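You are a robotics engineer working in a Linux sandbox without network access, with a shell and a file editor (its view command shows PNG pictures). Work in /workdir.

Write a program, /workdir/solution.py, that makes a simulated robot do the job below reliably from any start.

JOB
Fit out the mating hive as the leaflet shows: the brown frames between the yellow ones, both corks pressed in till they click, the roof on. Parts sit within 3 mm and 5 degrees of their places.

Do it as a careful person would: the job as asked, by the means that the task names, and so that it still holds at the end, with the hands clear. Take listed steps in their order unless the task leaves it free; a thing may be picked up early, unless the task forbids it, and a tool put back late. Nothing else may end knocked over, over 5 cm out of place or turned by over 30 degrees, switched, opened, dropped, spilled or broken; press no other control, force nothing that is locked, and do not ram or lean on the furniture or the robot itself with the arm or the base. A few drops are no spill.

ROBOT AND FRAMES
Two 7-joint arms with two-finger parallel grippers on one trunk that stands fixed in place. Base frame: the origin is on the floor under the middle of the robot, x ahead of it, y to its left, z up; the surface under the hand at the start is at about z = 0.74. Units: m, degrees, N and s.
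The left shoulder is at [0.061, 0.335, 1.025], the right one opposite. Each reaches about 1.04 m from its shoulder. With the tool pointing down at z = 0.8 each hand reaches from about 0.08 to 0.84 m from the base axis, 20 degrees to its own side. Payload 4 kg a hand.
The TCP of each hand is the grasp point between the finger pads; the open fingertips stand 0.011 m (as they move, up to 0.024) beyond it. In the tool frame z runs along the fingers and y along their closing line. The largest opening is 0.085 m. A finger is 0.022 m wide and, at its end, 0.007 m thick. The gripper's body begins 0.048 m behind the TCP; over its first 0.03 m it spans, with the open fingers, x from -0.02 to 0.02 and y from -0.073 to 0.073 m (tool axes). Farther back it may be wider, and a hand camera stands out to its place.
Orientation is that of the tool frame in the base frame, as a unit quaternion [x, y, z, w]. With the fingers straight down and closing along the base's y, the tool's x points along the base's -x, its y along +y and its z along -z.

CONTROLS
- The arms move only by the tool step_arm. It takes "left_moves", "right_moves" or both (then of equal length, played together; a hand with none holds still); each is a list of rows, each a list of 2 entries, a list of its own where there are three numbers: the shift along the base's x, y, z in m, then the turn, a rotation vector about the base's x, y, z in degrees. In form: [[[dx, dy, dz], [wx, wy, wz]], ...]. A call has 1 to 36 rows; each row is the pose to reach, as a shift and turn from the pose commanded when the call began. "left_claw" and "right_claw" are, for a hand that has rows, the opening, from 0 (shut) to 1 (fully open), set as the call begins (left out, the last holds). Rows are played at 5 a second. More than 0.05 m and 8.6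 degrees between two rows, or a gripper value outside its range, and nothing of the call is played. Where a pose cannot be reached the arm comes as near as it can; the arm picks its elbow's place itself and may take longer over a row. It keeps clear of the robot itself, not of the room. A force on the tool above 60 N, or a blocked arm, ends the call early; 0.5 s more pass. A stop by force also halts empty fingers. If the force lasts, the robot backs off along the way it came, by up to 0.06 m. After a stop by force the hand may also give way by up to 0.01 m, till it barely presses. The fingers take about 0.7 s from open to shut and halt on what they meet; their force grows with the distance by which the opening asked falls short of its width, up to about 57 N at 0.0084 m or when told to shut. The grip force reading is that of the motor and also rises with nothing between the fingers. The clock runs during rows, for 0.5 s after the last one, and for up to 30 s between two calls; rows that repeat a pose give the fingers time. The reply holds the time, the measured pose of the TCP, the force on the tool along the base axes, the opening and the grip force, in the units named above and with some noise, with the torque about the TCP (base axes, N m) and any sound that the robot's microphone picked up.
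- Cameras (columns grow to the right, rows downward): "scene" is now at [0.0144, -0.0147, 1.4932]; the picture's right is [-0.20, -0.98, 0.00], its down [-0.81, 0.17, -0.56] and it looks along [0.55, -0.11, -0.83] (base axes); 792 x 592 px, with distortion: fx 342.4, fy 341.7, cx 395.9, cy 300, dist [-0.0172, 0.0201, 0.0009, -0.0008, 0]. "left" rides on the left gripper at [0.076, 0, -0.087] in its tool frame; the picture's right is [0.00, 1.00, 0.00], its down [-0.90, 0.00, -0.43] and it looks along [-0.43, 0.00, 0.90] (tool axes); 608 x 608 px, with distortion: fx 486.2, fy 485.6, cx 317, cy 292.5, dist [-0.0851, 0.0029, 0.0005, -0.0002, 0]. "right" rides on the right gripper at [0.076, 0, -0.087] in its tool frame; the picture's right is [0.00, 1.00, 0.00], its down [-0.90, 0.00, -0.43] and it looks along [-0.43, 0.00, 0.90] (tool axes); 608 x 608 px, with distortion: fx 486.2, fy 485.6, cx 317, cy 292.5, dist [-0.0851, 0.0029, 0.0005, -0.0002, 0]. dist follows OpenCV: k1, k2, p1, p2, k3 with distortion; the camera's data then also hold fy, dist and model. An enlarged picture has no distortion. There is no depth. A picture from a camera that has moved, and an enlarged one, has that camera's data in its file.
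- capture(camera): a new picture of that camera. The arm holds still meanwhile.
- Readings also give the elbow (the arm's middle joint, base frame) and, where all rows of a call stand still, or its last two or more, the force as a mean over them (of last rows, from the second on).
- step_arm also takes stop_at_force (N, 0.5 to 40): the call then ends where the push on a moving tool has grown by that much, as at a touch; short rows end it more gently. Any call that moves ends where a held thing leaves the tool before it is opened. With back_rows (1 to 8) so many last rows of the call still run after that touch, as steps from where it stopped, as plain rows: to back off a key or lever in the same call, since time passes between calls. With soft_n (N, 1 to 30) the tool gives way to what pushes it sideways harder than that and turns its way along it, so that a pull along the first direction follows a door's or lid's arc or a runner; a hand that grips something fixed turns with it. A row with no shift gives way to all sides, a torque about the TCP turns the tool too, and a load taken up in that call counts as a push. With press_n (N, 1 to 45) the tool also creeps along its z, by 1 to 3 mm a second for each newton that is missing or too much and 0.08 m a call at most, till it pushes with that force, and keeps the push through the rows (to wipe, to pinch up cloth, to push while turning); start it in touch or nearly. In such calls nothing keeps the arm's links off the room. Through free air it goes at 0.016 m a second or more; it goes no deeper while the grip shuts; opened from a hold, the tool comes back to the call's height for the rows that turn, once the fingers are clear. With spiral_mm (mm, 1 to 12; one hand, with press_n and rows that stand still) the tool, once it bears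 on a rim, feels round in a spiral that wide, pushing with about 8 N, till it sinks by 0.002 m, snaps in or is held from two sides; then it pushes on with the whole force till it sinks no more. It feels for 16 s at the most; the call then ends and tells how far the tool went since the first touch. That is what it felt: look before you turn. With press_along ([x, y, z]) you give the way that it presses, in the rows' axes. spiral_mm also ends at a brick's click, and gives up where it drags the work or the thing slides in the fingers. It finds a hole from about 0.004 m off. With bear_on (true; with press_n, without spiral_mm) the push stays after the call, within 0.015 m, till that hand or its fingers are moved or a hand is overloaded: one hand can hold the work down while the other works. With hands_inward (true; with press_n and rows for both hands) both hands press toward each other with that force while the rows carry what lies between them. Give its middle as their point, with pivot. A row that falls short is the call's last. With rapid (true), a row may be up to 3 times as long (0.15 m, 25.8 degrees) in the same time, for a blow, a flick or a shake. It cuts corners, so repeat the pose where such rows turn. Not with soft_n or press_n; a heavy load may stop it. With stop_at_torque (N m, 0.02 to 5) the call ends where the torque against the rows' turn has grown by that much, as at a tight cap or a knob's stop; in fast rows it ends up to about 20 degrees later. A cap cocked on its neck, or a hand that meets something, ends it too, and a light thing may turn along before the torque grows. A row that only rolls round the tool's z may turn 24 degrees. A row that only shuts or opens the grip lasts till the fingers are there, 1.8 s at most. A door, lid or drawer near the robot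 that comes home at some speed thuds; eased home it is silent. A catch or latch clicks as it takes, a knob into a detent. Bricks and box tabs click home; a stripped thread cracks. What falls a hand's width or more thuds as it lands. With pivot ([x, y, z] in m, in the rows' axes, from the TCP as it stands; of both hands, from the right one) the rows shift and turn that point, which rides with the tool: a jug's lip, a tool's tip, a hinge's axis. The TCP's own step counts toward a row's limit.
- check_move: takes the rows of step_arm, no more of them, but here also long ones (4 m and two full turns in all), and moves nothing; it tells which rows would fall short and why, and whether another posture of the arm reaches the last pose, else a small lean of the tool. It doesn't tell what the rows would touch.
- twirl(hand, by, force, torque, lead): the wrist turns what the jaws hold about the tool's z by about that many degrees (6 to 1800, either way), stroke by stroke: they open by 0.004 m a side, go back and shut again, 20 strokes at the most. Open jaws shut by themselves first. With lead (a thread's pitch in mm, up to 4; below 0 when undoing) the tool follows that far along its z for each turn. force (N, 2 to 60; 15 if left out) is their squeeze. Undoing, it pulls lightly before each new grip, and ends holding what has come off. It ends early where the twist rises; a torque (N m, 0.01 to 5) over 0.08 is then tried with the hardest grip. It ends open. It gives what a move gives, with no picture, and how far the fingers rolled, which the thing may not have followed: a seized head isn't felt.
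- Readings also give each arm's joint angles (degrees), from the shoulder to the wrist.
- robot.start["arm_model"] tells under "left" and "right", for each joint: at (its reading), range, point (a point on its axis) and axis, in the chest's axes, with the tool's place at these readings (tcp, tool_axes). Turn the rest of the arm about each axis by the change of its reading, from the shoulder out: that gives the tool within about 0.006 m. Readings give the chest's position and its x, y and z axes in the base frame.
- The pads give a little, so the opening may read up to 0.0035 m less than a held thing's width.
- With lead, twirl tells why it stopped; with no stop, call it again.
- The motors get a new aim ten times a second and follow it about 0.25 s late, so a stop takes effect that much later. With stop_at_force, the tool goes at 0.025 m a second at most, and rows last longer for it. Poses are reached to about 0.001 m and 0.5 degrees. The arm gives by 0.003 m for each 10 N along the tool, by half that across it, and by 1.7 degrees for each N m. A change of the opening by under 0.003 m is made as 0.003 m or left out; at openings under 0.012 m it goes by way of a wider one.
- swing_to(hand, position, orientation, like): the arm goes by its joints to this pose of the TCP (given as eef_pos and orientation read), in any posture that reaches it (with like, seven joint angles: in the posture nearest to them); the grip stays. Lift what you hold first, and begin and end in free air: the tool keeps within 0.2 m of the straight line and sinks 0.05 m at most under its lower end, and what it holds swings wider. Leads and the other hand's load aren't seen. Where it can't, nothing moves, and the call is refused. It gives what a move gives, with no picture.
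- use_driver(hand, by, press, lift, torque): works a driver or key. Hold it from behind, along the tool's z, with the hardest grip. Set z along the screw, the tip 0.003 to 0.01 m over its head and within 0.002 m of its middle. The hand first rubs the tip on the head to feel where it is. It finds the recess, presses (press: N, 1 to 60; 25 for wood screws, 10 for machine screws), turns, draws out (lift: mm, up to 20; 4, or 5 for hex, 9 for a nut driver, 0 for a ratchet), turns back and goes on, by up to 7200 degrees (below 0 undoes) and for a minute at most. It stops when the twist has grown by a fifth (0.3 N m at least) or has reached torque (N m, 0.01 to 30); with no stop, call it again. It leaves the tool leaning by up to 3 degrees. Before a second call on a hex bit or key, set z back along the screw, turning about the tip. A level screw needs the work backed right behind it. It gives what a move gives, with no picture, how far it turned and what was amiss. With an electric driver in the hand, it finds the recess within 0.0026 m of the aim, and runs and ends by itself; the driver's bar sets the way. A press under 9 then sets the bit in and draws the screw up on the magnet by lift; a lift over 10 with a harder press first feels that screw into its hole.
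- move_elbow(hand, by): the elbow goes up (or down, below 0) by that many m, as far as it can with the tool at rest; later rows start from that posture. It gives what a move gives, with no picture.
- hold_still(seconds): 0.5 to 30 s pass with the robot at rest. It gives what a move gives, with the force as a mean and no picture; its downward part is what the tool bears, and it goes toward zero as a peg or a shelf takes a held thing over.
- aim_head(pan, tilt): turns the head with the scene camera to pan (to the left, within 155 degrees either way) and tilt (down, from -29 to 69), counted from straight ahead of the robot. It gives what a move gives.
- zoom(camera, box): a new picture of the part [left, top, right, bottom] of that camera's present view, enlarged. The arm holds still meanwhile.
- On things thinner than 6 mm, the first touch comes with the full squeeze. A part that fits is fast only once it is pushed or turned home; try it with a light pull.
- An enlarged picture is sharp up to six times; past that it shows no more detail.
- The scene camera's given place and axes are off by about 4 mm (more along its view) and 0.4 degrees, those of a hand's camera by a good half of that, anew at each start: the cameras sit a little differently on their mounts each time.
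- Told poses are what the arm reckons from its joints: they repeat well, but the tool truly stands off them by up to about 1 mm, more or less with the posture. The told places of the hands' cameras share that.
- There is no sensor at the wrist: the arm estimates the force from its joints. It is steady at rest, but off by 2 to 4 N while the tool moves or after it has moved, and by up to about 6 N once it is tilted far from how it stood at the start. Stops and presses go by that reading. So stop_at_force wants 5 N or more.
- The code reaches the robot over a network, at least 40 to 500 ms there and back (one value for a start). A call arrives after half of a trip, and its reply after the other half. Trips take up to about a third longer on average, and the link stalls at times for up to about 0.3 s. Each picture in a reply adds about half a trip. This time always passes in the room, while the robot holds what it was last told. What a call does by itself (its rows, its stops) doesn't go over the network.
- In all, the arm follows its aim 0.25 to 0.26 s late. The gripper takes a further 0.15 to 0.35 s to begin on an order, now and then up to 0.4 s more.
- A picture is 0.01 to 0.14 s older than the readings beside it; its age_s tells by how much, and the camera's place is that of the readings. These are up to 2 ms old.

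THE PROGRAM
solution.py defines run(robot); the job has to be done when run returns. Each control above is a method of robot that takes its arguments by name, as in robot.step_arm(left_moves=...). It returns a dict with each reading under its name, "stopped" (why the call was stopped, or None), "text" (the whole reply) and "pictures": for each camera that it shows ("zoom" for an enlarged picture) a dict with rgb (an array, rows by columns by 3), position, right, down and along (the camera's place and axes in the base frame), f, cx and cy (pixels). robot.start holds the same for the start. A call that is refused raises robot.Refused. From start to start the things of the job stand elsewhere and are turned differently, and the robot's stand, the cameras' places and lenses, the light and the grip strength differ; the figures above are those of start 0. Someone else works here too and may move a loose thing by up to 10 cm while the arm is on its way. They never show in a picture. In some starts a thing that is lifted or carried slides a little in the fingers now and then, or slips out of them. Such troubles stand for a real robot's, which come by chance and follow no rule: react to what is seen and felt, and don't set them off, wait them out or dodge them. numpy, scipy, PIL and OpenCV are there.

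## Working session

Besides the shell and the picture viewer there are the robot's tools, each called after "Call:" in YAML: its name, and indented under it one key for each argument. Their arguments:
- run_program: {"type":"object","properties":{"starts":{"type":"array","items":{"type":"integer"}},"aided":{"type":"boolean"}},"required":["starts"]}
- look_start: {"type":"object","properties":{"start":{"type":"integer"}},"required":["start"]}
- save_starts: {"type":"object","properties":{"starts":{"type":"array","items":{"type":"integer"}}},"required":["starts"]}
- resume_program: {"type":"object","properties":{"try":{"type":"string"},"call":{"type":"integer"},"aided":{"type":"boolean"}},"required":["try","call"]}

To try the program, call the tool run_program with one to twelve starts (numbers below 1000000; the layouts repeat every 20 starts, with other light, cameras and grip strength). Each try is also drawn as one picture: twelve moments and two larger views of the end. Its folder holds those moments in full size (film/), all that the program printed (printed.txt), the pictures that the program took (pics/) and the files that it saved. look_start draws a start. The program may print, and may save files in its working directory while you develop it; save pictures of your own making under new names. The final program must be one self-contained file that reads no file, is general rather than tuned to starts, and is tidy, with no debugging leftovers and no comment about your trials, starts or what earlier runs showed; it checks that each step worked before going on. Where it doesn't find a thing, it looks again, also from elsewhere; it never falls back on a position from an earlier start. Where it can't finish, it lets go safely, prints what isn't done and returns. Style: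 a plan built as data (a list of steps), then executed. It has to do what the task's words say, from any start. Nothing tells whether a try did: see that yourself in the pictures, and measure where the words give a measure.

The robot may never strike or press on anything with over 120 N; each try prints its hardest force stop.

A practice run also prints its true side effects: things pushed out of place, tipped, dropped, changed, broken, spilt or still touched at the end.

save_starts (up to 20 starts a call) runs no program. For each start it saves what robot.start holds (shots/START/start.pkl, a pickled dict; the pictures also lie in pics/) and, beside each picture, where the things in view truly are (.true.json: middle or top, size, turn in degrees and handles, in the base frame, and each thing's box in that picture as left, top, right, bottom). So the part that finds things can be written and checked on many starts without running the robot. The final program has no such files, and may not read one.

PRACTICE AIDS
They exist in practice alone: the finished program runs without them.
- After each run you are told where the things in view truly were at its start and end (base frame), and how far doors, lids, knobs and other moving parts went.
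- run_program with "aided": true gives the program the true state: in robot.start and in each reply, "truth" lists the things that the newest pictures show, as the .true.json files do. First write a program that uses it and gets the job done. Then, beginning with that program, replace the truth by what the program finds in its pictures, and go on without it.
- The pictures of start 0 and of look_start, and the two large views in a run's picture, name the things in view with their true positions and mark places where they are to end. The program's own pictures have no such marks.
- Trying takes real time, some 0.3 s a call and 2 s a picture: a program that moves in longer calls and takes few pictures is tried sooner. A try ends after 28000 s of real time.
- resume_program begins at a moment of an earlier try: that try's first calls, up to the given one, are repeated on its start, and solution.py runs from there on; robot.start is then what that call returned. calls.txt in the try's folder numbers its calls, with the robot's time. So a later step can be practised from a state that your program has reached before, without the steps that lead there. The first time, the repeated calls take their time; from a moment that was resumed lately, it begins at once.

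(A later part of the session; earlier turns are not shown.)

```bash
cd /workdir && cat src/20_models.py
```

```text
# ---------------------------------------------------------------------------------------------
# The things (sizes in mm; origin at the middle of the underside, z up as the thing is fitted)
# ---------------------------------------------------------------------------------------------

# Each paint's tint when dull and when vivid, and how far a picture may stray from that.
PAINT_TABLE = {
    "any": ((0.0, 0.0), (0.1, 0.1), 99.0),
    "metal": ((0.0, 0.0), (0.1, 0.1), 99.0),
    "wood": ((0.18, -0.22), (0.5, -0.78), 0.17),
    "blue": ((0.05, -0.15), (-0.25, 0.22), 0.15),
    "green": ((-0.22, -0.5), (-0.45, -0.95), 0.18),
    "moss": ((-0.04, -0.15), (-0.3, -0.36), 0.12),
    "red": ((0.65, -0.1), (1.3, -0.45), 0.22),
    "yellow": ((0.2, -0.95), (0.4, -1.45), 0.18),
    "brown": ((0.2, -0.12), (0.6, -0.55), 0.18),
    "paper": ((0.02, -0.02), (0.15, -0.2), 0.12),
}
TABLE_TINT = np.array([0.35, -0.42])
PAINTS = list(PAINT_TABLE)
PAINT_TINTS = np.array([row[:2] for row in PAINT_TABLE.values()])
PAINT_SPREAD = np.array([row[2] for row in PAINT_TABLE.values()])

BOTH = (-1, 1)
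HIVE_NOTCHES = (-84, -48, -12, 24)
HOLDER_NOTCHES = (-90, -40, 10, 60)
GRID_IN_HOLDER = shift(103 * MM, 0, 12 * MM) @ turn("y", -1.3)


def castellation(notches, first, last):
    """The teeth between the notches in which frames hang, along both long sides."""
    starts, ends = [first] + [x + 11 for x in notches], [x - 11 for x in notches] + [last]
    return [prism("y", (k * 60, k * 66), [(a, 112), (b, 112), (b, 120), (b - 2 * (b != last), 124),
                                          (a + 2 * (a != first), 124), (a, 120)], "wood")
            for k in BOTH for a, b in zip(starts, ends)]


def hive_shape():
    """The entrance is in the wall toward -y, the feeder's end is toward +x."""
    solids = [box((-114.5, 114.5), (-72, 72), (0, 12), "wood", 0.3), box((-80, 20), (-104, -72), (0, 12), "wood", 1.0),
              box((-49, -11), (-72.2, -72), (12, 21.7), "any")]
    for k in BOTH:
        post = [(-30 + k * x, z) for x, z in ((25.8, 12), (33, 12), (33, 47.6), (27.8, 47.6), (25.8, 43.5))]
        solids += [box((k * 102.6, k * 114.5), (-72, 72), (12, 124), "blue", 0.5),
                   box((-102.6, 102.6), (k * 66, k * 72), (12, 124), "blue", 0.5),
                   box((-102.6, 102.6), (k * 60, k * 66), (12, 112), "wood"),
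                   box((-30 + k * 20, -30 + k * 33), (-79.8, -77.7), (12, 43.5), "metal", 0.3),
                   prism("y", (-77.7, -72), post, "metal")]
        solids += [box((47 + j * 2.7, 47 + j * 7.7), (k * 55, k * 60), (12, 112), "wood") for j in BOTH]
    return Shape(solids + castellation(HIVE_NOTCHES, -102.6, 102.6))


def holder_shape():
    solids = [box((-120, 120), (-72, 72), (0, 12), "wood", 1.0)]
    for k in BOTH:
        solids += [box((-120, 80), (k * 66, k * 72), (112, 124), "wood", 0.5),
                   box((-120, 80), (k * 60, k * 72), (96, 112), "wood", 0.5),
                   box((-120, -106), (k * 60, k * 72), (12, 96), "wood", 0.5),
                   box((66, 80), (k * 60, k * 72), (12, 96), "wood", 0.5),
                   box((103 + k * 3, 103 + k * 12), (-44, 44), (12, 40), "wood", 0.7)]
    return Shape(solids + castellation(HOLDER_NOTCHES, -120, 80))


def frame_shape(paint, comb):
    return Shape([box((-10, 10), (-65, 65), (92, 102), "wood", 0.7), box((-6, 6), (-20, 20), (102, 102.2), paint),
                  box((-9, 9), (-53, 53), (0, 6), "wood", 0.5), box((-comb, comb), (-47, 47), (6, 92), paint)]
                 + [box((-9, 9), (k * 47, k * 53), (6, 92), "wood", 0.5) for k in BOTH])


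def grid_shape():
    return Shape([box((-4, 4), (-53, 53), (98, 110), "wood", 0.7), box((-2, 2), (-50.5, 50.5), (0, 6), "metal", 0.3)]
                 + [box((-2, 2), (k * 50.5, k * 59), (0, 98), "metal", 0.3) for k in BOTH])


def filled_holder_shape():
    frames = [solid.moved(shift(x * MM, 0, 20 * MM)) for x in HOLDER_NOTCHES for solid in frame_shape("any", 5).solids]
    return Shape(holder_shape().solids + frames + [solid.moved(GRID_IN_HOLDER) for solid in grid_shape().solids])


def gate_shape():
    """The back, which slides on the hive's wall, is at y = 0."""
    return Shape([box((-25, 25), (-4, 0), (8, 62), "red"), box((-7, 7), (-22, -4), (44, 61.8), "red", 1.5)]
                 + [box((k * a, k * b), (-4, 0), (0, 8), "red") for k in BOTH for a, b in ((4, 8), (16, 25))])


def feeder_shape():
    solids = [box((-19.4, 19.4), (-55.5, 55.5), (0, 3), "green")]
    for k in BOTH:
        solids += [prism("z", (0, 100), [(k * 19.4, -58), (k * 19.4, 58), (k * 22, 55), (k * 22, -55)], "green", 0.5),
                   box((-19.4, 19.4), (k * 55.5, k * 58), (0, 100), "green", 0.5),
                   box((-19.4, 19.4), (k * 28.2, k * 32.1), (3, 100), "green", 0.3)]
    return Shape(solids)


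def float_shape():
    return Shape([box((-17, 17), (-26, 26), (0, 11), "wood", 1.0), barrel([(3, 11), (3, 87)], "wood", sides=16),
                  barrel([(7, 87), (7, 102)], "red", rounded=1.0, sides=16)])


def board_shape():
    return Shape([box((-114.5, 114.5), (-72, 72), (0, 8), "wood"), box((-40, 40), (-7, 7), (8, 24), "wood", 1.5)]
                 + [barrel([(12.6, 8), (12.6, 8.1)], "any", at=(k * 79, 0)) for k in BOTH])


def cork_shape():
    return Shape([barrel([(16.5, 8), (16.5, 22)], "brown", rounded=1.0),
                  barrel([(9.7, 0), (12.4, 3.4), (12.4, 8)], "wood")])


def roof_shape():
    solids = [box((-132.5, 132.5), (-8, 8), (62, 83), "moss", 1.5)]
    for k in BOTH:
        solids += [box((k * 116.5, k * 124.5), (-82, 82), (0, 28), "blue", 0.5),
                   box((-116.5, 116.5), (k * 74, k * 82), (0, 28), "blue", 0.5),
                   prism("x", (k * 116.5, k * 124.5), [(-82, 28), (82, 28), (0, 62)], "blue"),
                   prism("x", (-132.5, 132.5), [(0, 68.4), (0, 63), (k * 91.5, 27), (k * 92, 32.3)], "moss", 0.3)]
    return Shape(solids)


def rest_shape():
    return Shape([box((-35, 35), (-25, 25), (0, 8), "wood", 1.0)]
                 + [box((-35, 35), (k * 2.8, k * 14), (8, 26), "wood", 0.7) for k in BOTH])


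def leaflet_shape():
    return Shape([prism("x", (-210, 210), [(-96, 2), (-93, 0), (41, 263), (38, 265)], "paper")])


def fingertip(gap):
    """How far the fingertips stand beyond the TCP at an opening."""
    return np.sqrt((57.5 * MM) ** 2 - (gap / 2 - 5.5 * MM) ** 2) - 33.5 * MM


@lru_cache(maxsize=None)
def gripper_shapes(gap_mm):
    """The fingers and the rest of a hand, in the tool's frame."""
    tip, half = fingertip(gap_mm * MM) / MM, gap_mm / 2
    fingers = []
    body = [box((-19, 19), (-39, 39), (-105, -62), "any"), box((-19, 19), (-22, 22), (-62, -47), "any"),
            barrel([(39, -102), (39, -150), (47, -330)], "any", sides=10), box((-54, -30), (-19, 19), (-121, -84), "any"),
            prism("y", (-14, 14), [(61, -97), (88, -85), (98, -107), (72, -120)], "any"),
            box((30, 70), (-8, 8), (-127, -104), "any"), box((30, 80), (-46, 46), (-172, -142), "any")]
    for k in BOTH:
        pad = [(half, tip), (half + 7, tip), (half + 9, tip - 10), (half + 11, tip - 38), (half, tip - 38)]
        links = [(half, tip - 38), (half + 12, tip - 38), (half + 33, tip - 46), (62 + gap_mm / 6, -72 - gap_mm / 6),
                 (56 + gap_mm / 6, -82 - gap_mm / 6), (10, -88), (5, -78)]
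        fingers += [prism("x", (-11, 11), [(k * y, z) for y, z in pad], "any"),
                    prism("x", (-14, 14), [(k * y, z) for y, z in links], "any")]
    return Shape(fingers), Shape(body)


@lru_cache(maxsize=None)
def link_shape(length):
    return Shape([barrel([(52, -50), (52, length / MM + 50)], "any", sides=8)])


@dataclass(frozen=True)
class Hold:
    """A way to pinch a thing: where, across what (mm), and from which side the fingers come.

    The fingertips reach `bite` beyond the point and stand `play` wider before and after.  The hand may
    swing about the closing line by each of `tilts` (the first is best), and about the upright by `spins`.
    It may also come askew by `swivels`, and the thing then turns on the table as the fingers shut.
    """
    point: tuple
    across: tuple
    width: float
    bite: float
    play: float
    tilts: tuple
    spins: tuple = (0,)
    swivels: tuple = (0,)
    toward: tuple = (0, 0, -1)
    cost: float = 0.0


@dataclass(eq=False)
class Grasp:
    """One way to take a hold: the pose of the pinch and of the tool in the thing's frame."""
    hold: Hold
    pinch: np.ndarray
    tool: np.ndarray
    cost: float


@dataclass(eq=False)
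class Kind:
    """A sort of thing: its shape, the turn after which it looks the same, its holds and how it may lie."""
    shape: Shape
    symmetry: int
    holds: tuple = ()
    lies: tuple = (np.eye(4),)
    headings: tuple = None
    looks: Shape = None
    back: tuple = None

    @cached_property
    def turns(self):
        return [turn("z", angle) for angle in range(0, 360, self.symmetry or 20)]

    @cached_property
    def grasps(self):
        grasps = []
        for hold in self.holds:
            for spin, flip, tilt in itertools.product(hold.spins, BOTH, hold.tilts):
                y, z = flip * apply(turn("z", spin), hold.across), unit(hold.toward)
                pinch = pose(np.array(hold.point) * MM, np.column_stack([np.cross(y, z), y, z])) @ turn("y", tilt)
                tool = pinch @ shift(z=hold.bite * MM - fingertip(hold.width * MM))
                grasps.append(Grasp(hold, pinch, tool, hold.cost + ((tilt - hold.tilts[0]) / 35) ** 2))
        return grasps


def lying(shape, rotation):
    """The pose of a shape that is turned so and rests on the plane z = 0, its middle over the origin."""
    middle = apply(rotation, shape.middle)
    return shift(-middle[0], -middle[1], -apply(rotation, shape.corners)[:, 2].min()) @ rotation


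def tilts(best, most, step=10):
    return (best,) + tuple(t for t in range(-most, most + 1, step) if t != best)


FRAME_HOLDS = (Hold((0, 0, 97), (1, 0, 0), 20, 6, 10, tilts(0, 40)),
               Hold((0, 0, 99), (1, 0, 0), 20, 4, 10, tilts(0, 40), cost=0.5))

HIVE = Kind(hive_shape(), 360)
HOLDER = Kind(holder_shape(), 360, looks=filled_holder_shape())
BROWN_FRAME = Kind(frame_shape("brown", 8.5), 180, FRAME_HOLDS, ())
YELLOW_FRAME = Kind(frame_shape("yellow", 1.4), 180, FRAME_HOLDS, ())
GRID = Kind(grid_shape(), 180, (Hold((0, 0, 104), (1, 0, 0), 8, 10, 14, tilts(-10, 50)),), ())
GATE = Kind(gate_shape(), 360,
            (Hold((0, -15, 53), (1, 0, 0), 14, 6, 12, tilts(-10, 30)),)
            + tuple(Hold((0, -2, z), (1, 0, 0), 50, bite, play, tilts(0, 40, 8), swivels=(0, 12, -12, 24, -24),
                         toward=(0, -0.92, -0.39), cost=cost)
                    for z, bite, play, cost in ((44, 7, 14, 0.0), (30, 6, 10, 0.5), (53, 5, 10, 0.6))),
            (lying(gate_shape(), turn("x", 67.2)),), back=(0, 0, 36))
FEEDER = Kind(feeder_shape(), 180, (Hold((0, 30.1, 92), (0, 1, 0), 4, 8, 10, tilts(0, 16, 8)),))
FLOAT = Kind(float_shape(), 180, (Hold((0, 0, 94.5), (1, 0, 0), 14, 7, 14, tilts(-10, 40), tuple(range(0, 180, 30))),))
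BOARD = Kind(board_shape(), 180, (Hold((0, 0, 19), (0, 1, 0), 14, 4, 16, tilts(0, 40)),))
CORK = Kind(cork_shape(), 0, (Hold((0, 0, 16), (1, 0, 0), 33, 3.5, 14, tilts(0, 20)),))
ROOF = Kind(roof_shape(), 180, (Hold((0, 0, 76), (0, 1, 0), 16, 5, 16, tilts(0, 30)),))
REST = Kind(rest_shape(), 180)
LEAFLET = Kind(leaflet_shape(), 360, headings=(-125, -55))
```

```bash
cd /workdir && cat src/30_vision.py src/35_search.py
```

```text
# ---------------------------------------------------------------------------------------------
# Pictures and the edges that a model should show in them
# ---------------------------------------------------------------------------------------------

class View:
    """One picture with the place of its camera."""

    def __init__(self, camera, picture, mount):
        self.camera = camera
        self.mount = mount
        axes = np.column_stack([picture[k] for k in ("right", "down", "along")])
        self.told = pose(picture["position"], Rotation.from_matrix(axes).as_matrix())
        self.nudge = np.eye(4)
        self.focal = np.array([picture["f"], picture.get("fy", picture["f"])], float)
        self.centre = np.array([picture["cx"], picture["cy"]], float)
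        self.dist = np.array(picture.get("dist", np.zeros(5)), float)
        self.rgb = cv2.GaussianBlur(np.asarray(picture["rgb"], np.float32), (0, 0), 0.7)
        self.size = np.array(self.rgb.shape[1::-1])
        self.blockers = []

    @property
    def pose(self):
        return self.told @ self.mount.error @ self.nudge

    def pixels(self, local):
        """Pixels of points that are given in the camera's frame."""
        depth = np.maximum(local[..., 2], 1e-3)
        x, y = np.clip(local[..., 0] / depth, -1.6, 1.6), np.clip(local[..., 1] / depth, -1.6, 1.6)
        k1, k2, p1, p2, k3 = self.dist
        r2 = x * x + y * y
        radial = 1 + r2 * (k1 + r2 * (k2 + r2 * k3))
        u = x * radial + 2 * p1 * x * y + p2 * (r2 + 2 * x * x)
        v = y * radial + p1 * (r2 + 2 * y * y) + 2 * p2 * x * y
        return np.stack([u, v], -1) * self.focal + self.centre

    def project(self, points):
        return self.pixels(apply(inverse(self.pose), points))

    def inside(self, pixels, margin=0):
        return np.all((pixels >= margin) & (pixels <= self.size - 1 - margin), axis=-1)

    def colours(self, pixels):
        return cv2.remap(self.rgb, pixels.astype(np.float32), None, cv2.INTER_LINEAR, borderMode=cv2.BORDER_REPLICATE)

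    def tint(self, rgb):
        return tint(rgb) - self.mount.cast


@dataclass
class Mount:
    """What has been learnt about one camera: how it truly sits, and its colour cast."""
    error: np.ndarray = field(default_factory=lambda: np.eye(4))
    cast: np.ndarray = field(default_factory=lambda: np.zeros(2))


def tint(rgb):
    """Colour without brightness: the logarithms of red and of blue over green."""
    log = np.log(rgb + 6.0)
    return np.stack([log[..., 0] - log[..., 1], log[..., 2] - log[..., 1]], -1)


def likeness(tints, paint):
    """How well tints suit a paint (given by its number), from 0 to 1."""
    dull, vivid = PAINT_TINTS[paint, 0], PAINT_TINTS[paint, 1]
    span = vivid - dull
    share = np.clip(((tints - dull) * span).sum(-1) / (span * span).sum(-1), 0, 1)
    miss = tints - dull - share[..., None] * span
    return np.exp(-0.5 * (miss * miss).sum(-1) / PAINT_SPREAD[paint] ** 2)


def cast_rays(camera, rays, bodies):
    """First hits of rays (camera frame, z = 1) on (shape, pose) pairs: depth, body, paint, normal."""
    depth = np.full(len(rays), np.inf)
    body, paint, normal = np.full(len(rays), -1), np.zeros(len(rays), int), np.zeros((len(rays), 3))
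    if len(rays) == 0:
        return depth, body, paint, normal
    low, high = rays[:, :2].min(0), rays[:, :2].max(0)
    for number, (shape, T) in enumerate(bodies):
        local = inverse(camera) @ T
        middle = apply(local, shape.middle)
        if middle[2] > 1.5 * shape.radius:
            half = 2.0 * shape.radius / (middle[2] - shape.radius)
            if np.any(middle[:2] / middle[2] + half < low) or np.any(middle[:2] / middle[2] - half > high):
                continue
        for solid in shape.solids:
            corners = apply(local, solid.corners)
            if corners[:, 2].max() < 0.005:
                continue
            pick = np.arange(len(rays))
            if corners[:, 2].min() > 0.005:
                flat = corners[:, :2] / corners[:, 2:]
                (u0, v0), (u1, v1) = flat.min(0), flat.max(0)
                pick = np.flatnonzero((rays[:, 0] >= u0) & (rays[:, 0] <= u1) & (rays[:, 1] >= v0) & (rays[:, 1] <= v1))
            if len(pick) == 0:
                continue
            normals = solid.planes[:, :3] @ local[:3, :3].T
            slope = rays[pick] @ normals.T
            slope[np.abs(slope) < 1e-12] = 1e-12
            at = (normals @ local[:3, 3] - solid.planes[:, 3]) / slope
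            enter = np.where(slope < 0, at, -np.inf)
            first = enter.max(1)
            hit = (first < np.where(slope > 0, at, np.inf).min(1)) & (first > 0.005) & (first < depth[pick])
            where = pick[hit]
            depth[where], body[where], paint[where] = first[hit], number, PAINTS.index(solid.paint)
            normal[where] = normals[enter[hit].argmax(1)]
    return depth, body, paint, normal


@dataclass
class Outline:
    """Points on the edges of a shape that a camera sees, with the paints on either side."""
    points: np.ndarray
    tangents: np.ndarray
    paints: np.ndarray
    weights: np.ndarray
    edge: np.ndarray


def outline(shape, T, camera, others, spacing, gap, keep=None):
    """Visible edge points; spacing and the gap at which both sides are probed are angles (radians)."""
    eye = apply(inverse(T), camera[:3, 3])
    start, end, first, second = shape.edges.transpose(1, 0, 2)
    toward = eye - (start + end) / 2
    facing = np.stack([(toward * first).sum(1), (toward * second).sum(1)]) > 0
    sharp = (first * second).sum(1) < 0.9
    seen_length = np.linalg.norm(np.cross(end - start, unit(toward)), axis=1) / np.linalg.norm(toward, axis=1)
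    count = np.minimum(np.floor(seen_length / spacing + 0.6), 120).astype(int)
    count *= (facing[0] != facing[1]) | (facing[0] & sharp)
    edge = np.repeat(np.arange(len(count)), count)
    share = (np.arange(len(edge)) - np.repeat(np.cumsum(count) - count, count) + 0.5) / count[edge]
    points = start[edge] + share[:, None] * (end - start)[edge]
    tangents = unit(end - start)[edge]
    to_camera = inverse(camera) @ T
    local = apply(to_camera, points)
    ok = local[:, 2] > 0.02
    if keep is not None:
        ok &= keep(local)
    edge, points, tangents, local = edge[ok], points[ok], tangents[ok], local[ok]

    across = unit(np.cross(tangents, points - eye))
    reach = np.linalg.norm(local, axis=1)
    probe = across @ to_camera[:3, :3].T * (gap * reach)[:, None]
    rays = np.stack([local - probe, local + probe, local])
    rays /= rays[..., 2:]
    depth, body, paint, normal = (a.reshape(3, len(edge), *a.shape[1:])
                                  for a in cast_rays(camera, rays.reshape(-1, 3), [(shape, T)] + list(others)))
    open_to_view = depth[2] > local[:, 2] - 0.4 * MM
    depth, body, paint, normal = np.minimum(depth[:2], 99.0), body[:2], paint[:2], normal[:2]
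    adjoins = (body >= 0) & (np.abs(((rays[:2] * depth[..., None] - local) * normal).sum(2)) < 0.3 * MM)
    visible = open_to_view & np.any(adjoins & (body == 0), axis=0) & np.all(adjoins | (depth > local[:, 2]), axis=0)
    step = ~np.all(adjoins, axis=0)
    fold = (normal[0] * normal[1]).sum(1) < 0.9
    painted = paint[0] != paint[1]
    ok = visible & (step | fold | painted)
    weights = np.where(painted, 1.0, 0.6)

    bisector = first[edge] + second[edge]
    outward = across * np.sign((across * bisector).sum(1))[:, None]
    outward = np.where(np.all(facing[:, edge], axis=0)[:, None], unit(bisector), outward)
    inset = outward - bisector / (1 + (first * second).sum(1)[edge, None])
    points = points + inset * (shape.rounded * sharp)[edge, None]
    return Outline(points[ok], tangents[ok], paint.T[ok], weights[ok], edge[ok])


class Match:
    """The outline of one thing in one view, and the picture's edges that may belong to it."""
    CHOICES = 4

    def __init__(self, thing, view, others, reach):
        self.thing, self.view = thing, view
        camera, focal = view.pose, view.focal[0]
        line = outline(thing.shape, thing.pose, camera, list(others) + view.blockers, 7 / focal, 1.5 / focal,
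                       keep=lambda local: view.inside(view.pixels(local), 4))
        self.line = line
        self.count = len(line.points)
        if self.count == 0:
            return
        local = apply(inverse(camera) @ thing.pose, line.points)
        self.scale = focal / local[:, 2]
        self.start = view.pixels(local)
        along = unit(view.project(apply(thing.pose, line.points + line.tangents * 0.2 * MM)) - self.start)
        self.normal = np.stack([along[:, 1], -along[:, 0]], 1)
        width = int(np.clip(reach * np.median(self.scale), 4, 40)) + 3
        steps = np.arange(-width, width + 1.0)
        profile = self.start[:, None] + steps[:, None] * self.normal[:, None]
        strips = [view.colours(profile + k * along[:, None]) for k in (-3, -1.5, 0, 1.5, 3)]
        colour = np.mean(strips, axis=0)
        light = colour[:, 1:-1].mean(2) + 15
        slope = np.linalg.norm(colour[:, 2:] - colour[:, :-2], axis=2)
        crosswise = np.linalg.norm(strips[3] + strips[4] - strips[0] - strips[1], axis=2)[:, 1:-1] / 4.5
        left, mid, right = slope[:, 1:-3], slope[:, 2:-2], slope[:, 3:-1]
        strength = np.maximum(mid - crosswise[:, 2:-2], 0) / light[:, 2:-2]
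        quality = strength ** 2 / (strength ** 2 + 0.09 ** 2) * (1 + 0.25 * np.minimum(strength, 1)) / 1.25
        tints = view.tint(colour)
        for side, seen in ((0, tints[:, :-6]), (1, tints[:, 6:])):
            quality = quality * (0.25 + 0.75 * likeness(seen, line.paints[:, side, None]))
        quality[(mid < left) | (mid <= right)] = 0
        peak = steps[3:-3] + 0.5 * (right - left) / np.maximum(2 * mid - left - right, 1e-6)
        best = np.argsort(-quality, axis=1)[:, :self.CHOICES]
        self.quality = np.take_along_axis(quality, best, 1)
        self.offsets = np.where(self.quality > 0, np.take_along_axis(peak, best, 1), 0.0)

    def misses(self):
        """From each point as it now projects to each of its candidate edges, in pixels."""
        now = self.view.project(apply(self.thing.pose, self.line.points))
        return self.offsets - ((now - self.start) * self.normal).sum(1)[:, None]

    def pull(self, tolerance):
        """Each point's likeliest miss (pixels) and its weight, for a tolerance in m."""
        misses = self.misses()
        spread = np.hypot(tolerance * self.scale, 0.7)
        belief = self.quality * np.exp(-0.5 * (misses / spread[:, None]) ** 2)
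        best = belief.argmax(1)[:, None]
        weight = np.take_along_axis(belief, best, 1)[:, 0] * self.line.weights
        return np.take_along_axis(misses, best, 1)[:, 0], weight, spread

    def slopes(self):
        """Change of the points' pixels along their normals with a twist of the thing and of the camera."""
        to_camera = inverse(self.view.pose) @ self.thing.pose
        local = apply(to_camera, self.line.points)
        here = self.view.pixels(local)
        grad = np.stack([((self.view.pixels(local + 1e-5 * e) - here) * self.normal).sum(1) for e in np.eye(3)], 1) / 1e-5
        own = grad @ to_camera[:3, :3]
        return np.hstack([own, np.cross(self.line.points, own)]), -np.hstack([grad, np.cross(local, grad)])


class Unknown:
    """A pose to be estimated: an attribute of some object, with what is believed about it beforehand.

    The spreads (three in mm, three in degrees) hold in the given frame, which rides with the pose.
    """

    def __init__(self, owner, attribute, spread, frame=None, expected=None):
        self.owner, self.attribute = owner, attribute
        self.expected = self.value.copy() if expected is None else expected
        frame = np.eye(4) if frame is None else frame
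        back = inverse(frame)
        carry = np.zeros((6, 6))
        carry[:3, :3] = carry[3:, 3:] = back[:3, :3]
        carry[:3, 3:] = np.cross(back[:3, 3], back[:3, :3].T).T
        self.root = carry / np.r_[np.array(spread[:3]) * MM, np.radians(spread[3:])][:, None]
        self.covariance = None

    @property
    def value(self):
        return getattr(self.owner, self.attribute)

    def move(self, six):
        setattr(self.owner, self.attribute, self.value @ untwist(six))


def adjust(matches, unknowns, tolerance, rounds=4):
    """Move the unknown poses so that the outlines fall on the edges found (robust least squares)."""
    column = {(id(u.owner), u.attribute): 6 * i for i, u in enumerate(unknowns)}
    size = 6 * len(unknowns)
    for _ in range(rounds):
        normal, right = np.zeros((size, size)), np.zeros(size)
        for i, u in enumerate(unknowns):
            block = slice(6 * i, 6 * i + 6)
            normal[block, block] = u.root.T @ u.root
            right[block] = -normal[block, block] @ twist(inverse(u.expected) @ u.value)
        for match in matches:
            miss, weight, spread = match.pull(tolerance)
            of_thing, of_camera = match.slopes()
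            rows = np.zeros((match.count, size))
            for key, slope in (((id(match.thing), "pose"), of_thing), ((id(match.view), "nudge"), of_camera),
                               ((id(match.view.mount), "error"), of_camera)):
                if key in column:
                    rows[:, column[key]:column[key] + 6] = slope
            weight = weight / (4 * spread ** 2)
            normal += rows.T @ (rows * weight[:, None])
            right += rows.T @ (miss * weight)
        covariance = np.linalg.inv(normal)
        change = covariance @ right
        for i, u in enumerate(unknowns):
            u.move(change[6 * i:6 * i + 6])
            u.covariance = covariance[6 * i:6 * i + 6, 6 * i:6 * i + 6]


def fit(things, views, unknowns, others=(), tolerances=(2.0, 1.0, 0.5, 0.3)):
    """Fit things to views with ever smaller tolerances (mm).  Gives the last matches."""
    for tolerance in tolerances:
        matches = [Match(thing, view, [(o.shape, o.pose) for o in list(things) + list(others) if o is not thing],
                         3 * tolerance * MM) for thing in things for view in views]
        matches = [m for m in matches if m.count]
        adjust(matches, unknowns, tolerance * MM)
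    return matches


def agreement(matches, tolerance=0.5):
    """The share of the expected outline that the pictures bear out, and how many points it has."""
    total = sum(m.line.weights.sum() for m in matches)
    found = sum(m.pull(tolerance * MM)[1].sum() for m in matches)
    return found / max(total, 1e-9), sum(m.count for m in matches)


# ---------------------------------------------------------------------------------------------
# Searching the table for a shape
# ---------------------------------------------------------------------------------------------

DIRECTIONS = 8


@lru_cache(maxsize=None)
def stencil(shape, lie, bearing, slant):
    """What is seen of a shape from afar: level edge points with their directions, and spots of each paint."""
    T, far = np.reshape(lie, (4, 4)), 10.0
    camera = pose(apply(T, shape.middle)) @ turn("z", bearing) @ turn("y", slant) @ shift(z=far) @ turn("x", 180)
    line = outline(shape, T, camera, [], shape.radius / 25 / far, 0.7 * MM / far)
    tangents = line.tangents @ T[:3, :3].T
    edges = np.c_[apply(T, line.points), heading(tangents.T) + 90][np.abs(tangents[:, 2]) < 0.92]
    ticks = np.linspace(-1, 1, 70) * shape.radius / far
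    rays = np.array([(u, v, 1.0) for u in ticks for v in ticks])
    depth, body, paint, _ = cast_rays(camera, rays, [(shape, T)])
    spots = np.c_[apply(camera, rays * np.minimum(depth, far)[:, None]), paint][body == 0]
    spots = [spots[spots[:, 3] == p] for p in np.unique(paint[body == 0]) if PAINT_SPREAD[p] < 1]

    def thinned(table, count, step):
        table = table[np.linspace(0, len(table) - 1, count).astype(int)]
        rise = ((table[:, 2] - TABLE) / step).round() * step + TABLE - table[:, 2]
        table[:, :3] += rise[:, None] * camera[:3, 2] / camera[2, 2]
        return table

    step = max(4 * MM, (shape.radius / (32 * MM)).round() * 4 * MM / 2)
    return thinned(edges, 70, step), [thinned(patch, 13, 2 * step) for patch in spots if len(patch) > 25]


class Chart:
    """Views laid out on level planes over a patch of the table: edge directions and tints, cell by cell."""

    def __init__(self, views, low, high, cell):
        self.views, self.cell = views, cell
        self.xs, self.ys = (np.arange(a, b, cell) for a, b in zip(low, high))
        self.layers = {}

    def layer(self, z):
        key = round(z / MM)
        if key not in self.layers:
            grid = np.stack(np.broadcast_arrays(self.xs[:, None], self.ys[None], z), -1)
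            shape = grid.shape[:2]
            tensor, tints = np.zeros(shape + (3,), np.float32), np.full(shape + (2,), 9, np.float32)
            best = np.zeros(shape)
            for view in self.views:
                pixels = view.project(grid)
                room = np.minimum(pixels, view.size - 1 - pixels).min(2) - 3
                use = room > best
                if not use.any():
                    continue
                best[use] = room[use]
                span = self.cell * view.focal[0] / np.linalg.norm(grid[use].mean(0) - view.pose[:3, 3])
                soft = cv2.GaussianBlur(view.rgb, (0, 0), max(0.3, 0.35 * span))
                rgb = cv2.remap(soft, pixels.astype(np.float32), None, cv2.INTER_LINEAR, borderMode=cv2.BORDER_REPLICATE)
                log = np.log(rgb + 12)
                dx, dy = (cv2.Sobel(log, cv2.CV_32F, a, b, scale=0.125) for a, b in ((0, 1), (1, 0)))
                tensor[use] = np.stack([(dx * dx).sum(2), (dx * dy).sum(2), (dy * dy).sum(2)], -1)[use]
                tints[use] = view.tint(rgb)[use]
            xx, xy, yy = np.moveaxis(tensor, 2, 0)
            total = xx + yy + 0.07 ** 2
            edges = []
            for angle in np.arange(DIRECTIONS) * 2 * np.pi / DIRECTIONS:
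                along = np.maximum((np.cos(angle) * (xx - yy) + 2 * np.sin(angle) * xy) / total, 0).astype(np.float32)
                edges.append(0.5 * (along + cv2.dilate(along, np.ones((3, 3), np.uint8))))
            self.layers[key] = edges, tints, {}
        return self.layers[key]

    def paint(self, z, paint):
        _, tints, paints = self.layer(z)
        if paint not in paints:
            paints[paint] = likeness(tints, paint).astype(np.float32)
        return paints[paint]

    def search(self, shape, lie, yaws, count):
        """The poses, best first, at which the shape would explain the chart; it lies as `lie`, moved and turned."""
        eye = self.views[0].pose[:3, 3] - (self.xs.mean(), self.ys.mean(), TABLE)
        slant = 15 * round(np.degrees(np.arccos(unit(eye)[2])) / 15)
        rim = int(shape.radius / self.cell) + 2
        rows, columns = len(self.xs) - 2 * rim, len(self.ys) - 2 * rim
        if min(rows, columns) < 1:
            return []
        best, best_yaw = np.zeros((rows, columns), np.float32), np.zeros((rows, columns))
        for yaw in yaws:
            def cells(points):
                return np.clip((points[:, :2] @ turn("z", yaw)[:2, :2].T / self.cell).round().astype(int), -rim, rim) + rim

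            bearing = 45 * round((heading(eye) - yaw) / 45) % 360
            edges, spots = stencil(shape, tuple(lie.ravel().round(4)), bearing, slant)
            score = np.zeros_like(best)
            for (i, j), (_, _, z, angle) in zip(cells(edges), edges):
                direction = int(round((angle + yaw) / 180 * DIRECTIONS)) % DIRECTIONS
                score += self.layer(z)[0][direction][i:i + rows, j:j + columns]
            score /= len(edges)
            for patch in spots:
                fits = sum(self.paint(z, int(paint))[i:i + rows, j:j + columns]
                           for (i, j), (_, _, z, paint) in zip(cells(patch), patch))
                score *= 0.3 + 0.7 / len(patch) * fits
            better = score > best
            best[better], best_yaw[better] = score[better], yaw
        found = []
        clear = max(2, int(min(0.5 * shape.radius, 12 * MM) / self.cell))
        for _ in range(count):
            i, j = np.unravel_index(best.argmax(), best.shape)
            if best[i, j] < 0.15:
                break
            found.append(shift(self.xs[i + rim], self.ys[j + rim]) @ turn("z", best_yaw[i, j]) @ lie)
            best[max(0, i - clear):i + clear + 1, max(0, j - clear):j + clear + 1] = 0
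        return found


def paint_agreement(thing, views, others):
    """How well the seen faces of a thing have their paints, for the paint that does worst."""
    scores = {}
    for view in views:
        corners = apply(inverse(view.pose) @ thing.pose, thing.shape.corners)
        flat = np.clip(corners[:, :2] / np.maximum(corners[:, 2:], 0.02), -1.2, 1.2)
        us, vs = (np.linspace(a, b, 40) for a, b in zip(flat.min(0), flat.max(0)))
        rays = np.stack(np.broadcast_arrays(us[:, None], vs[None], 1.0), -1).reshape(-1, 3)
        bodies = [(t.shape, t.pose) for t in [thing] + list(others)] + view.blockers
        _, body, paint, _ = cast_rays(view.pose, rays, bodies)
        pixels = view.pixels(rays)
        tints = view.tint(view.colours(pixels[None])[0])
        seen = (body == 0) & view.inside(pixels)
        for number in np.unique(paint[seen]):
            scores.setdefault(number, []).extend(likeness(tints[seen & (paint == number)], number))
    return min([np.mean(s) for s in scores.values() if len(s) >= 12], default=0.0)
```

```bash
cd /workdir && cat src/40_arm.py src/50_world.py src/55_route.py
```

```text
# ---------------------------------------------------------------------------------------------
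# The arms
# ---------------------------------------------------------------------------------------------

UPPER_ARM, FOREARM, WRIST_TO_TCP = 0.4208, 0.3143, 0.309
FULL_GAP = 0.085
MOST_ROWS = 36
CAMERA_IN_TOOL = shift(0.076, 0, -0.087) @ turn("y", -25.5) @ turn("z", 90)


class Trouble(Exception):
    """Something did not go as planned; the step may be tried again."""


def pointing_down(camera_side, tilt=0.0):
    """A tool pose whose camera lies toward the given heading; a tilt swings the fingers that way too."""
    return turn("z", camera_side) @ turn("x", 180) @ turn("y", tilt)


def raised(T, by):
    return shift(z=by) @ T


class Hand:
    """One arm with its gripper."""

    def __init__(self, rig, name):
        self.rig, self.name = rig, name
        self.side = 1 if name == "left" else -1
        self.shoulder = np.array(rig.reading["chest position"]) + (0.06, 0.33 * self.side, 0)
        self.home = shift(0.28, 0.55 * self.side, 1.12) @ pointing_down(20 * self.side)

    def read(self, what):
        return np.array(self.rig.reading[f"{self.name}_{what}"], float)

    @property
    def pose(self):
        return pose(self.read("eef_pos"), Rotation.from_quat(self.read("orientation")).as_matrix())

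    @property
    def gap(self):
        return float(self.read("finger_gap"))

    def bodies(self):
        """Shapes and poses of the gripper and the arm, for working out what they hide."""
        T = self.pose
        joints = [self.shoulder, self.read("elbow"), T[:3, 3] - WRIST_TO_TCP * T[:3, 2]]
        links = [(link_shape(length), pose(a, Rotation.align_vectors([b - a], [UP])[0].as_matrix()))
                 for a, b, length in zip(joints, joints[1:], (UPPER_ARM, FOREARM))]
        return [(shape, T) for shape in gripper_shapes(round(self.gap / MM))] + links

    def posture(self, T):
        """The joint angles for a tool pose with the elbow straight up, and the wrist's distance from the shoulder."""
        wrist = T[:3, 3] - WRIST_TO_TCP * T[:3, 2] - self.shoulder
        span = np.linalg.norm(wrist)
        bent = np.clip(span, 0.2, UPPER_ARM + FOREARM - 1e-4)
        around = np.arctan2(wrist[1], wrist[0])
        lean = np.arccos(wrist[2] / span) - np.arccos((UPPER_ARM ** 2 + bent ** 2 - FOREARM ** 2) / (2 * UPPER_ARM * bent))
        elbow = np.pi - np.arccos((UPPER_ARM ** 2 + FOREARM ** 2 - bent ** 2) / (2 * UPPER_ARM * FOREARM))
        (c, s), (cf, sf) = ((np.cos(a), np.sin(a)) for a in (around, lean + elbow))
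        R = np.array([[c * cf, s * cf, -sf], [-s, c, 0], [c * sf, s * sf, cf]]) @ T[:3, :3]
        joints = np.degrees([-around, lean, 0, elbow, np.arctan2(R[1, 2], R[0, 2]),
                             np.arccos(np.clip(R[2, 2], -1, 1)), np.arctan2(-R[2, 1], R[2, 0])])
        joints[::2] *= self.side
        return joints, span

    def strain(self, T):
        """How near the arm comes to its limits at a pose: zero when at ease, infinite when out of reach."""
        joints, span = self.posture(T)
        shares = np.array([(span - 0.64) / 0.078, (0.33 - span) / 0.068, (joints[5] - 100) / 13, (35 - joints[5]) / 22,
                           (abs(joints[6]) - 125) / 38, (abs(joints[4]) - 80) / 50])
        return np.inf if shares.max() > 1 else float((np.maximum(shares, 0) ** 2).sum())

    def reaches(self, T):
        joints, span = self.posture(T)
        return 0.25 < span < 0.728 and 5 < joints[5] < 118

    def line(self, start, goal, step=0.04, turn_step=8.0):
        """Poses along a straight line, turning the way round that the last joint allows."""
        def poses(count, roll):
            rotation = Rotation.from_matrix(start[:3, :3].T @ goal[:3, :3]).as_rotvec()
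            return [pose(start[:3, 3] + share * (goal - start)[:3, 3],
                         start[:3, :3] @ (Rotation.from_rotvec(share * rotation) * Rotation.from_rotvec(share * roll * UP)).as_matrix())
                    for share in np.linspace(0, 1, count + 1)]

        last_joint = [self.posture(T)[0][6] for T in poses(8, 0.0)]
        roll = self.side * np.radians(last_joint[-1] - np.unwrap(last_joint, period=360)[-1])
        trial = poses(12, roll)
        distance, angle = 12 * np.max([apart(a, b) for a, b in zip(trial, trial[1:])], axis=0)
        return poses(int(max(distance / step, angle / turn_step)) + 1, roll)[1:]

    def follow(self, poses, **options):
        """Pass through poses.  Gives the reply of the last call; a stopped call is the last."""
        for first in range(0, len(poses), MOST_ROWS):
            now = poses[first - 1] if first else self.pose
            rows = [[(T - now)[:3, 3].tolist(), Rotation.from_matrix(T[:3, :3] @ now[:3, :3].T).as_rotvec(degrees=True).tolist()]
                    for T in poses[first:first + MOST_ROWS]]
            reply = self.rig.call("step_arm", **{f"{self.name}_moves": rows}, **options)
            if reply["stopped"]:
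                break
        return reply

    def move(self, *goals, step=0.04):
        """Go through free air along straight lines."""
        stops = [self.pose, *goals]
        reply = self.follow([T for a, b in zip(stops, stops[1:]) for T in self.line(a, b, step)])
        distance, angle = apart(self.pose, goals[-1])
        if reply["stopped"] or distance > 8 * MM or angle > 3:
            raise Trouble(f"the {self.name} hand did not get where it should ({reply['stopped'] or 'out of reach'})")

    def settle(self, goal, point=(0, 0, 0), within=0.4 * MM):
        """Correct the pose until a point that rides with the tool is where it should be."""
        for _ in range(4):
            if np.linalg.norm((apply(self.pose, point) - apply(goal, point))[:2]) < within and apart(self.pose, goal)[1] < 0.4:
                break
            self.follow([goal])

    def feel(self, goal, step, force=8.0):
        """Go along a straight line until something pushes back.  Tells whether it did."""
        return bool(self.follow(self.line(self.pose, goal, step), stop_at_force=force)["stopped"])

    def set_gap(self, gap):
        self.follow([self.pose], **{f"{self.name}_claw": float(np.clip(gap / FULL_GAP, 0, 1))})

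    def swing_home(self):
        """Go to the resting pose by the joints, which also brings the elbow back to straight up."""
        self.rig.call("swing_to", hand=self.name, position=self.home[:3, 3].tolist(),
                      orientation=Rotation.from_matrix(self.home[:3, :3]).as_quat().tolist(),
                      like=self.posture(self.home)[0].tolist())


class Rig:
    """The robot: its latest readings, its hands and its cameras."""

    def __init__(self, robot):
        self.robot = robot
        self.reading = robot.start
        self.hands = [Hand(self, "left"), Hand(self, "right")]
        self.mounts = {name: Mount() for name in ("scene", "left", "right")}
        self.scene = View("scene", robot.start["pictures"]["scene"], self.mounts["scene"])

    def call(self, control, **arguments):
        try:
            reply = getattr(self.robot, control)(**arguments)
        except self.robot.Refused as refusal:
            raise Trouble(f"{control} was refused: {refusal}") from None
        if "left_eef_pos" in reply:
            self.reading = reply
        return reply

    def capture(self, camera):
        return self.view(camera, self.call("capture", camera=camera)["pictures"][camera])

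    def zoom(self, point, radius):
        """An enlarged scene picture that reaches `radius` above and below a point."""
        size = self.scene.size
        half = size / size[1] * radius * self.scene.focal[1] / apply(inverse(self.scene.pose), point)[2]
        half = np.clip(half, size / 12, size / 2)
        centre = np.clip(self.scene.project(np.array(point)), half, size - half)
        box = np.r_[centre - half, centre + half].round().astype(int).tolist()
        return self.view("scene", self.call("zoom", camera="scene", box=box)["pictures"]["zoom"])

    def view(self, camera, picture):
        view = View(camera, picture, self.mounts[camera])
        view.blockers = [body for hand in self.hands for body in hand.bodies()]
        return view


# ---------------------------------------------------------------------------------------------
# Where things are
# ---------------------------------------------------------------------------------------------

class Thing:
    """A thing on the table, or in the care of a carrier (a hand or another thing)."""

    def __init__(self, name, kind):
        self.name, self.kind, self.shape = name, kind, kind.shape
        self.carrier = None
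        self.offset = None
        self.lie = np.eye(4)

    @property
    def known(self):
        return self.offset is not None and (not isinstance(self.carrier, Thing) or self.carrier.known)

    @property
    def pose(self):
        return self.offset if self.carrier is None else self.carrier.pose @ self.offset

    @pose.setter
    def pose(self, T):
        self.offset = T if self.carrier is None else inverse(self.carrier.pose) @ T

    def pass_to(self, carrier):
        T = self.pose
        self.carrier = carrier
        self.pose = T

    @property
    def middle(self):
        return apply(self.pose, self.shape.middle)

    def on_table(self, spread, height=0.7):
        """The thing's pose as an unknown, given that it rests on the table."""
        flat = self.pose @ inverse(self.lie)
        expected = shift(*flat[:2, 3], TABLE) @ turn("z", heading(flat[:, 0])) @ self.lie
        yaw = np.degrees(spread * MM / self.shape.radius) if self.kind.symmetry else 0.01
        tilt = np.degrees(0.3 * MM / self.shape.radius)
        return Unknown(self, "pose", (spread, spread, height, tilt, tilt, yaw), inverse(self.lie), expected)


def evidence(thing, views, others, matches):
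    """How well the views bear out that the thing is where it is taken to be, from 0 to 1."""
    share, count = agreement(matches, 1.0)
    return share * min(1.0, count / 30) * paint_agreement(thing, views, others) ** 0.5


def learn_cast(views, others):
    """The table's tint is known, so what a camera makes of it gives that camera's colour cast."""
    tints = []
    spots = np.array([(x, y, TABLE) for x in np.arange(0.3, 0.8, 0.01) for y in np.arange(-0.5, 0.5, 0.01)])
    for view in views:
        local = apply(inverse(view.pose), spots)
        local = local[view.inside(view.pixels(local)) & (local[:, 2] > 0.1)]
        _, body, _, _ = cast_rays(view.pose, local / local[:, 2:], [(t.shape, t.pose) for t in others] + view.blockers)
        if np.any(body < 0):
            tints.extend(tint(view.colours(view.pixels(local[body < 0])[None])[0]))
    if len(tints) > 100:
        views[0].mount.cast = np.median(tints, axis=0) - TABLE_TINT


def search(thing, views, others, low, high, lies):
    """Look for a thing on a patch of the table.  Gives the best evidence, with its pose and lie."""
    trial = Thing(thing.name, thing.kind)
    trial.shape = shape = thing.kind.looks or thing.shape
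    cell = float(np.clip(shape.radius / 22, 2 * MM, 5 * MM))
    chart = Chart(views, np.array(low) - shape.radius, np.array(high) + shape.radius, cell)
    first, last = thing.kind.headings or (0, thing.kind.symmetry)
    yaws = np.linspace(first, last, int(np.radians(last - first) * shape.radius / (2 * cell)) + 1, endpoint=False)

    def tried(T, lie, roughness=(1.2 * cell / MM, 0.7 * cell / MM)):
        trial.offset, trial.lie = T, lie
        near = [view for view in views if view.inside(view.project(trial.middle), -60)]
        matches = fit([trial], near, [trial.on_table(6)], others, roughness + (2, 1.2, 0.7))
        return evidence(trial, near, others, matches), trial.pose, lie

    def free(T):
        return all(o.shape.hull_distance(apply(inverse(o.pose) @ T, shape.middle[None]))[0] > 0 for o in others)

    results = [tried(T, lie) for lie in lies for T in chart.search(shape, shift(z=TABLE) @ lie, yaws, 5) if free(T)]
    score, T, lie = best = max(results, key=lambda result: result[0], default=(0.0, None, None))
    if last - first == 360 and T is not None:
        best = max(best, tried(T @ inverse(lie) @ turn("z", 180) @ lie, lie, ()), key=lambda result: result[0])
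    return best


# ---------------------------------------------------------------------------------------------
# Choosing hands, grasps and ways
# ---------------------------------------------------------------------------------------------

CARRYING_HEIGHT = TABLE + 0.15
MEETING_POINT = (0.42, 0.0, 1.04)
DROPS = (2 * MM, 4 * MM, 6 * MM)
LETTING_GO = 4


def clearance(bodies, obstacles, fine=True):
    """The least room between two lists of (shape, pose), up to 30 mm; by their hulls unless fine."""
    least = 30 * MM
    for (shape, T), (other, U) in itertools.product(bodies, obstacles):
        if np.linalg.norm(apply(T, shape.middle) - apply(U, other.middle)) > shape.radius + other.radius + least:
            continue
        for a, b, relative in ((shape, other, inverse(U) @ T), (other, shape, inverse(T) @ U)):
            points = apply(relative, a.skeleton)
            rough = b.hull_distance(points)
            if rough.min() < least:
                least = min(least, b.distance(points[rough < least]).min() if fine or b is shape else rough.min())
    return least


def gripper(tool, gap_mm):
    return [(shape, tool) for shape in gripper_shapes(round(gap_mm))]


def lowest(bodies):
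    return min(apply(T, shape.corners)[:, 2].min() for shape, T in bodies)


def placed(things):
    return [(thing.shape, thing.pose) for thing in things]


@dataclass(eq=False)
class Option:
    """One hand and grasp for a part at one place, to which the hand comes straight down from `rise` above.

    The hand treats the part as if it stood at `place @ alike`: turned so that it looks the same, or swivelled.
    """
    hand: Hand
    grasp: Grasp
    part: Thing
    place: np.ndarray
    alike: np.ndarray
    swivel: float
    rise: float
    obstacles: list
    taking: bool
    drop: float = 0.0

    @property
    def tool(self):
        return self.place @ self.alike @ self.grasp.tool

    @property
    def opening(self):
        """The gap (mm) with which the fingers come or go."""
        hold = self.grasp.hold
        return hold.width + (hold.play + 0.55 * abs(self.swivel) if self.taking else LETTING_GO)

    @cached_property
    def strain(self):
        return self.grasp.cost / 2 + abs(self.swivel) / 15 + max(self.hand.strain(raised(self.tool, h)) for h in (0, self.rise))

    @cached_property
    def crowding(self):
        """A cost for the lack of room round the hand; infinite where it would strike something."""
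        def room(height):
            return clearance(gripper(raised(self.tool, height), self.opening), self.obstacles)

        def cost(tight, enough):
            return 1.5 * max(0.0, 1 - tight / enough) ** 2

        hand = gripper(self.tool, self.opening)
        if lowest(hand) < TABLE + 2 * MM or clearance(hand[1:], [(self.part.shape, self.place)]) < 3 * MM:
            return np.inf
        tight = room(0.0)
        if self.taking and tight < 1 * MM:
            return np.inf
        above = min(room(height) for height in (0.02, 0.05, 0.1))
        tight = min(above, tight)
        if self.taking or tight > 1 * MM:
            return cost(tight, 10 * MM) if tight > 1 * MM else np.inf
        self.drop = next((drop for drop in DROPS if room(drop) > 0), DROPS[-1])
        tight = min(above, room(self.drop))
        return self.drop / (8 * MM) + cost(tight, 3 * MM) if tight > -1.5 * MM else np.inf


def options(part, place, hands, obstacles, rise=None):
    """The ways, easiest first, to take a part from a pose or, given a rise, to put it there."""
    taking = rise is None
    rise = max(0.1, CARRYING_HEIGHT - lowest([(part.shape, place)])) if taking else rise
    found = []
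    for hand, grasp, alike in itertools.product(hands, part.kind.grasps, part.kind.turns):
        point = grasp.pinch[:3, 3]
        for swivel in grasp.hold.swivels if taking else (0,):
            askew = pose(point, Rotation.from_rotvec(np.radians(swivel) * unit(grasp.hold.toward)).as_matrix()) @ pose(-point)
            found.append(Option(hand, grasp, part, place, alike @ askew, swivel, rise, obstacles, taking))
    return sorted((option for option in found if option.strain < np.inf), key=lambda option: option.strain)


def cheapest(pairs, extra=lambda take, put: 0.0):
    """The pair of options that costs least, or None.  Room is worked out only where it may matter."""
    best, least = None, np.inf
    for take, put in sorted(pairs, key=lambda pair: pair[0].strain + pair[1].strain):
        cost = take.strain + put.strain
        if cost >= least:
            break
        for more in (lambda: put.crowding, lambda: take.crowding, lambda: extra(take, put)):
            cost += more() if cost < least else 0.0
        if cost < least:
            best, least = (take, put), cost
    return best


def by_one_hand(takes, puts):
    return cheapest([(take, put) for take in takes for put in puts if take.hand is put.hand and take.grasp is put.grasp])


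def meeting(take, put):
    """The pose at which one hand offers a part to the other: both lean toward it, each from its own side."""
    a, b = take.grasp.tool[:3, 2], put.grasp.tool[:3, 2]
    rotation = Rotation.align_vectors([-UP, (0, -take.hand.side, 0)], unit([a + b, a - b]))[0].as_matrix()
    return pose(MEETING_POINT - rotation @ put.grasp.pinch[:3, 3], rotation)


def from_hand_to_hand(takes, puts):
    def awkwardness(take, put):
        T = meeting(take, put)
        giving, taking = T @ take.grasp.tool, T @ put.grasp.tool
        strain = take.hand.strain(giving) + max(put.hand.strain(taking @ shift(z=-back)) for back in (0, 0.08))
        if strain == np.inf:
            return strain
        room = clearance(*(gripper(o.grasp.tool, o.grasp.hold.width + o.grasp.hold.play * (o is put)) for o in (take, put)))
        return strain + max(0.0, 1 - room / (8 * MM)) if room > 1 * MM else np.inf

    return cheapest([(take, put) for take in takes for put in puts
                     if take.hand is not put.hand and take.grasp.tool[:3, 2] @ put.grasp.tool[:3, 2] < 0.6], awkwardness)


def by_way_of_table(part, takes, puts, hands, things):
    """Options for moving a part to a free spot from which another grasp or hand can fit it."""
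    obstacles = placed(things)
    rim = ConvexHull([thing.middle[:2] for thing in things + [part]]).equations
    spots = [(x, y) for x in np.arange(0.26, 0.7, 0.02) for y in np.arange(-0.4, 0.4, 0.02)
             if (rim[:, :2] @ (x, y) + rim[:, 2]).max() < 0]
    yaws = [heading(T[:, 0]) for T in (puts[0].place, takes[0].place)]
    for (x, y), yaw in itertools.product(sorted(spots, key=lambda spot: np.hypot(spot[0] - 0.35, spot[1])), yaws):
        spot = shift(x, y, TABLE) @ turn("z", yaw)
        if clearance([(part.shape, spot)], obstacles, fine=False) > 20 * MM:
            if by_one_hand(options(part, spot, hands, obstacles), puts):
                pair = by_one_hand(takes, options(part, spot, hands, obstacles, CARRYING_HEIGHT - TABLE))
                if pair:
                    return pair
    return None


def into_the_open(part, hands, obstacles):
    """How shut fingertips can draw a flat thing out of a tight spot: the hand, its touching pose and the shift."""
    touch = apply(part.pose, np.array(part.kind.back) * MM)
    downhill = -part.pose[:2, 2]
    fingers = gripper_shapes(0)[0]
    stances = []
    for hand, lean, bearing, spin in itertools.product(hands, (0, 8, 16, 24, 32), range(0, 360, 30), range(0, 360, 30)):
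        T = turn("z", bearing) @ turn("y", lean) @ pointing_down(spin - bearing)
        tip = apply(T, fingers.corners)
        tip = tip[tip @ part.pose[:3, 1] < (tip @ part.pose[:3, 1]).min() + 1 * MM].mean(0)
        T = pose(touch - tip) @ T
        strain = max(hand.strain(T), hand.strain(raised(T, 0.12))) + lean / 40
        if strain < np.inf and (lean or not bearing):
            stances.append((strain, hand, T))
    stances = [(hand, T) for _, hand, T in sorted(stances, key=lambda stance: stance[0])
               if all(clearance(gripper(raised(T, h), 0), obstacles) > 3 * MM for h in (0, 0.03, 0.08))]
    for length, bearing in itertools.product((0.03, 0.06, 0.09, 0.12, 0.15), range(0, 360, 20)):
        along = turn("z", bearing)[:3, 0]
        steps = [pose(along * part_way) for part_way in np.arange(length, 0, -0.015)]
        if along[:2] @ unit(downhill) > 0.9 or any(clearance([(part.shape, S @ part.pose)], obstacles) < 6 * MM for S in steps):
            continue
        takes = options(part, steps[0] @ part.pose, hands, obstacles)
        if any(take.strain + take.crowding < 1.8 for take in takes if take.strain < 1.8):
            for hand, T in stances:
                if all(hand.strain(S @ T) < np.inf and clearance(gripper(S @ T, 0), obstacles) > 3 * MM for S in steps):
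                    return hand, T, steps[0]
    return None


def way(hand, goal, load, obstacles):
    """Stops that lead to a goal: straight up, across at a height that clears everything, and straight down."""
    def bodies(T):
        return gripper(T, hand.gap / MM) + [(shape, T @ offset) for shape, offset in load]

    def lifted(T, height):
        T = raised(T, max(0.0, height - T[2, 3]))
        inward = shift(*unit(np.r_[(hand.shoulder - T[:3, 3])[:2], 0]) * 0.02)
        for _ in range(6):
            T = inward @ T if hand.strain(T) == np.inf else T
        return T

    start = hand.pose
    for margin, height in itertools.product((20 * MM, 6 * MM), np.arange(min(start[2, 3], goal[2, 3]), 1.22, 0.03)):
        first, last = lifted(start, height), lifted(goal, height)
        crossing = [first] + hand.line(first, last, 0.03, 12)
        if all(hand.reaches(T) for T in crossing[1:]) and all(clearance(bodies(T), obstacles, False) > margin for T in crossing):
            return [first, last, goal]
    raise Trouble(f"no clear way for the {hand.name} hand")
```

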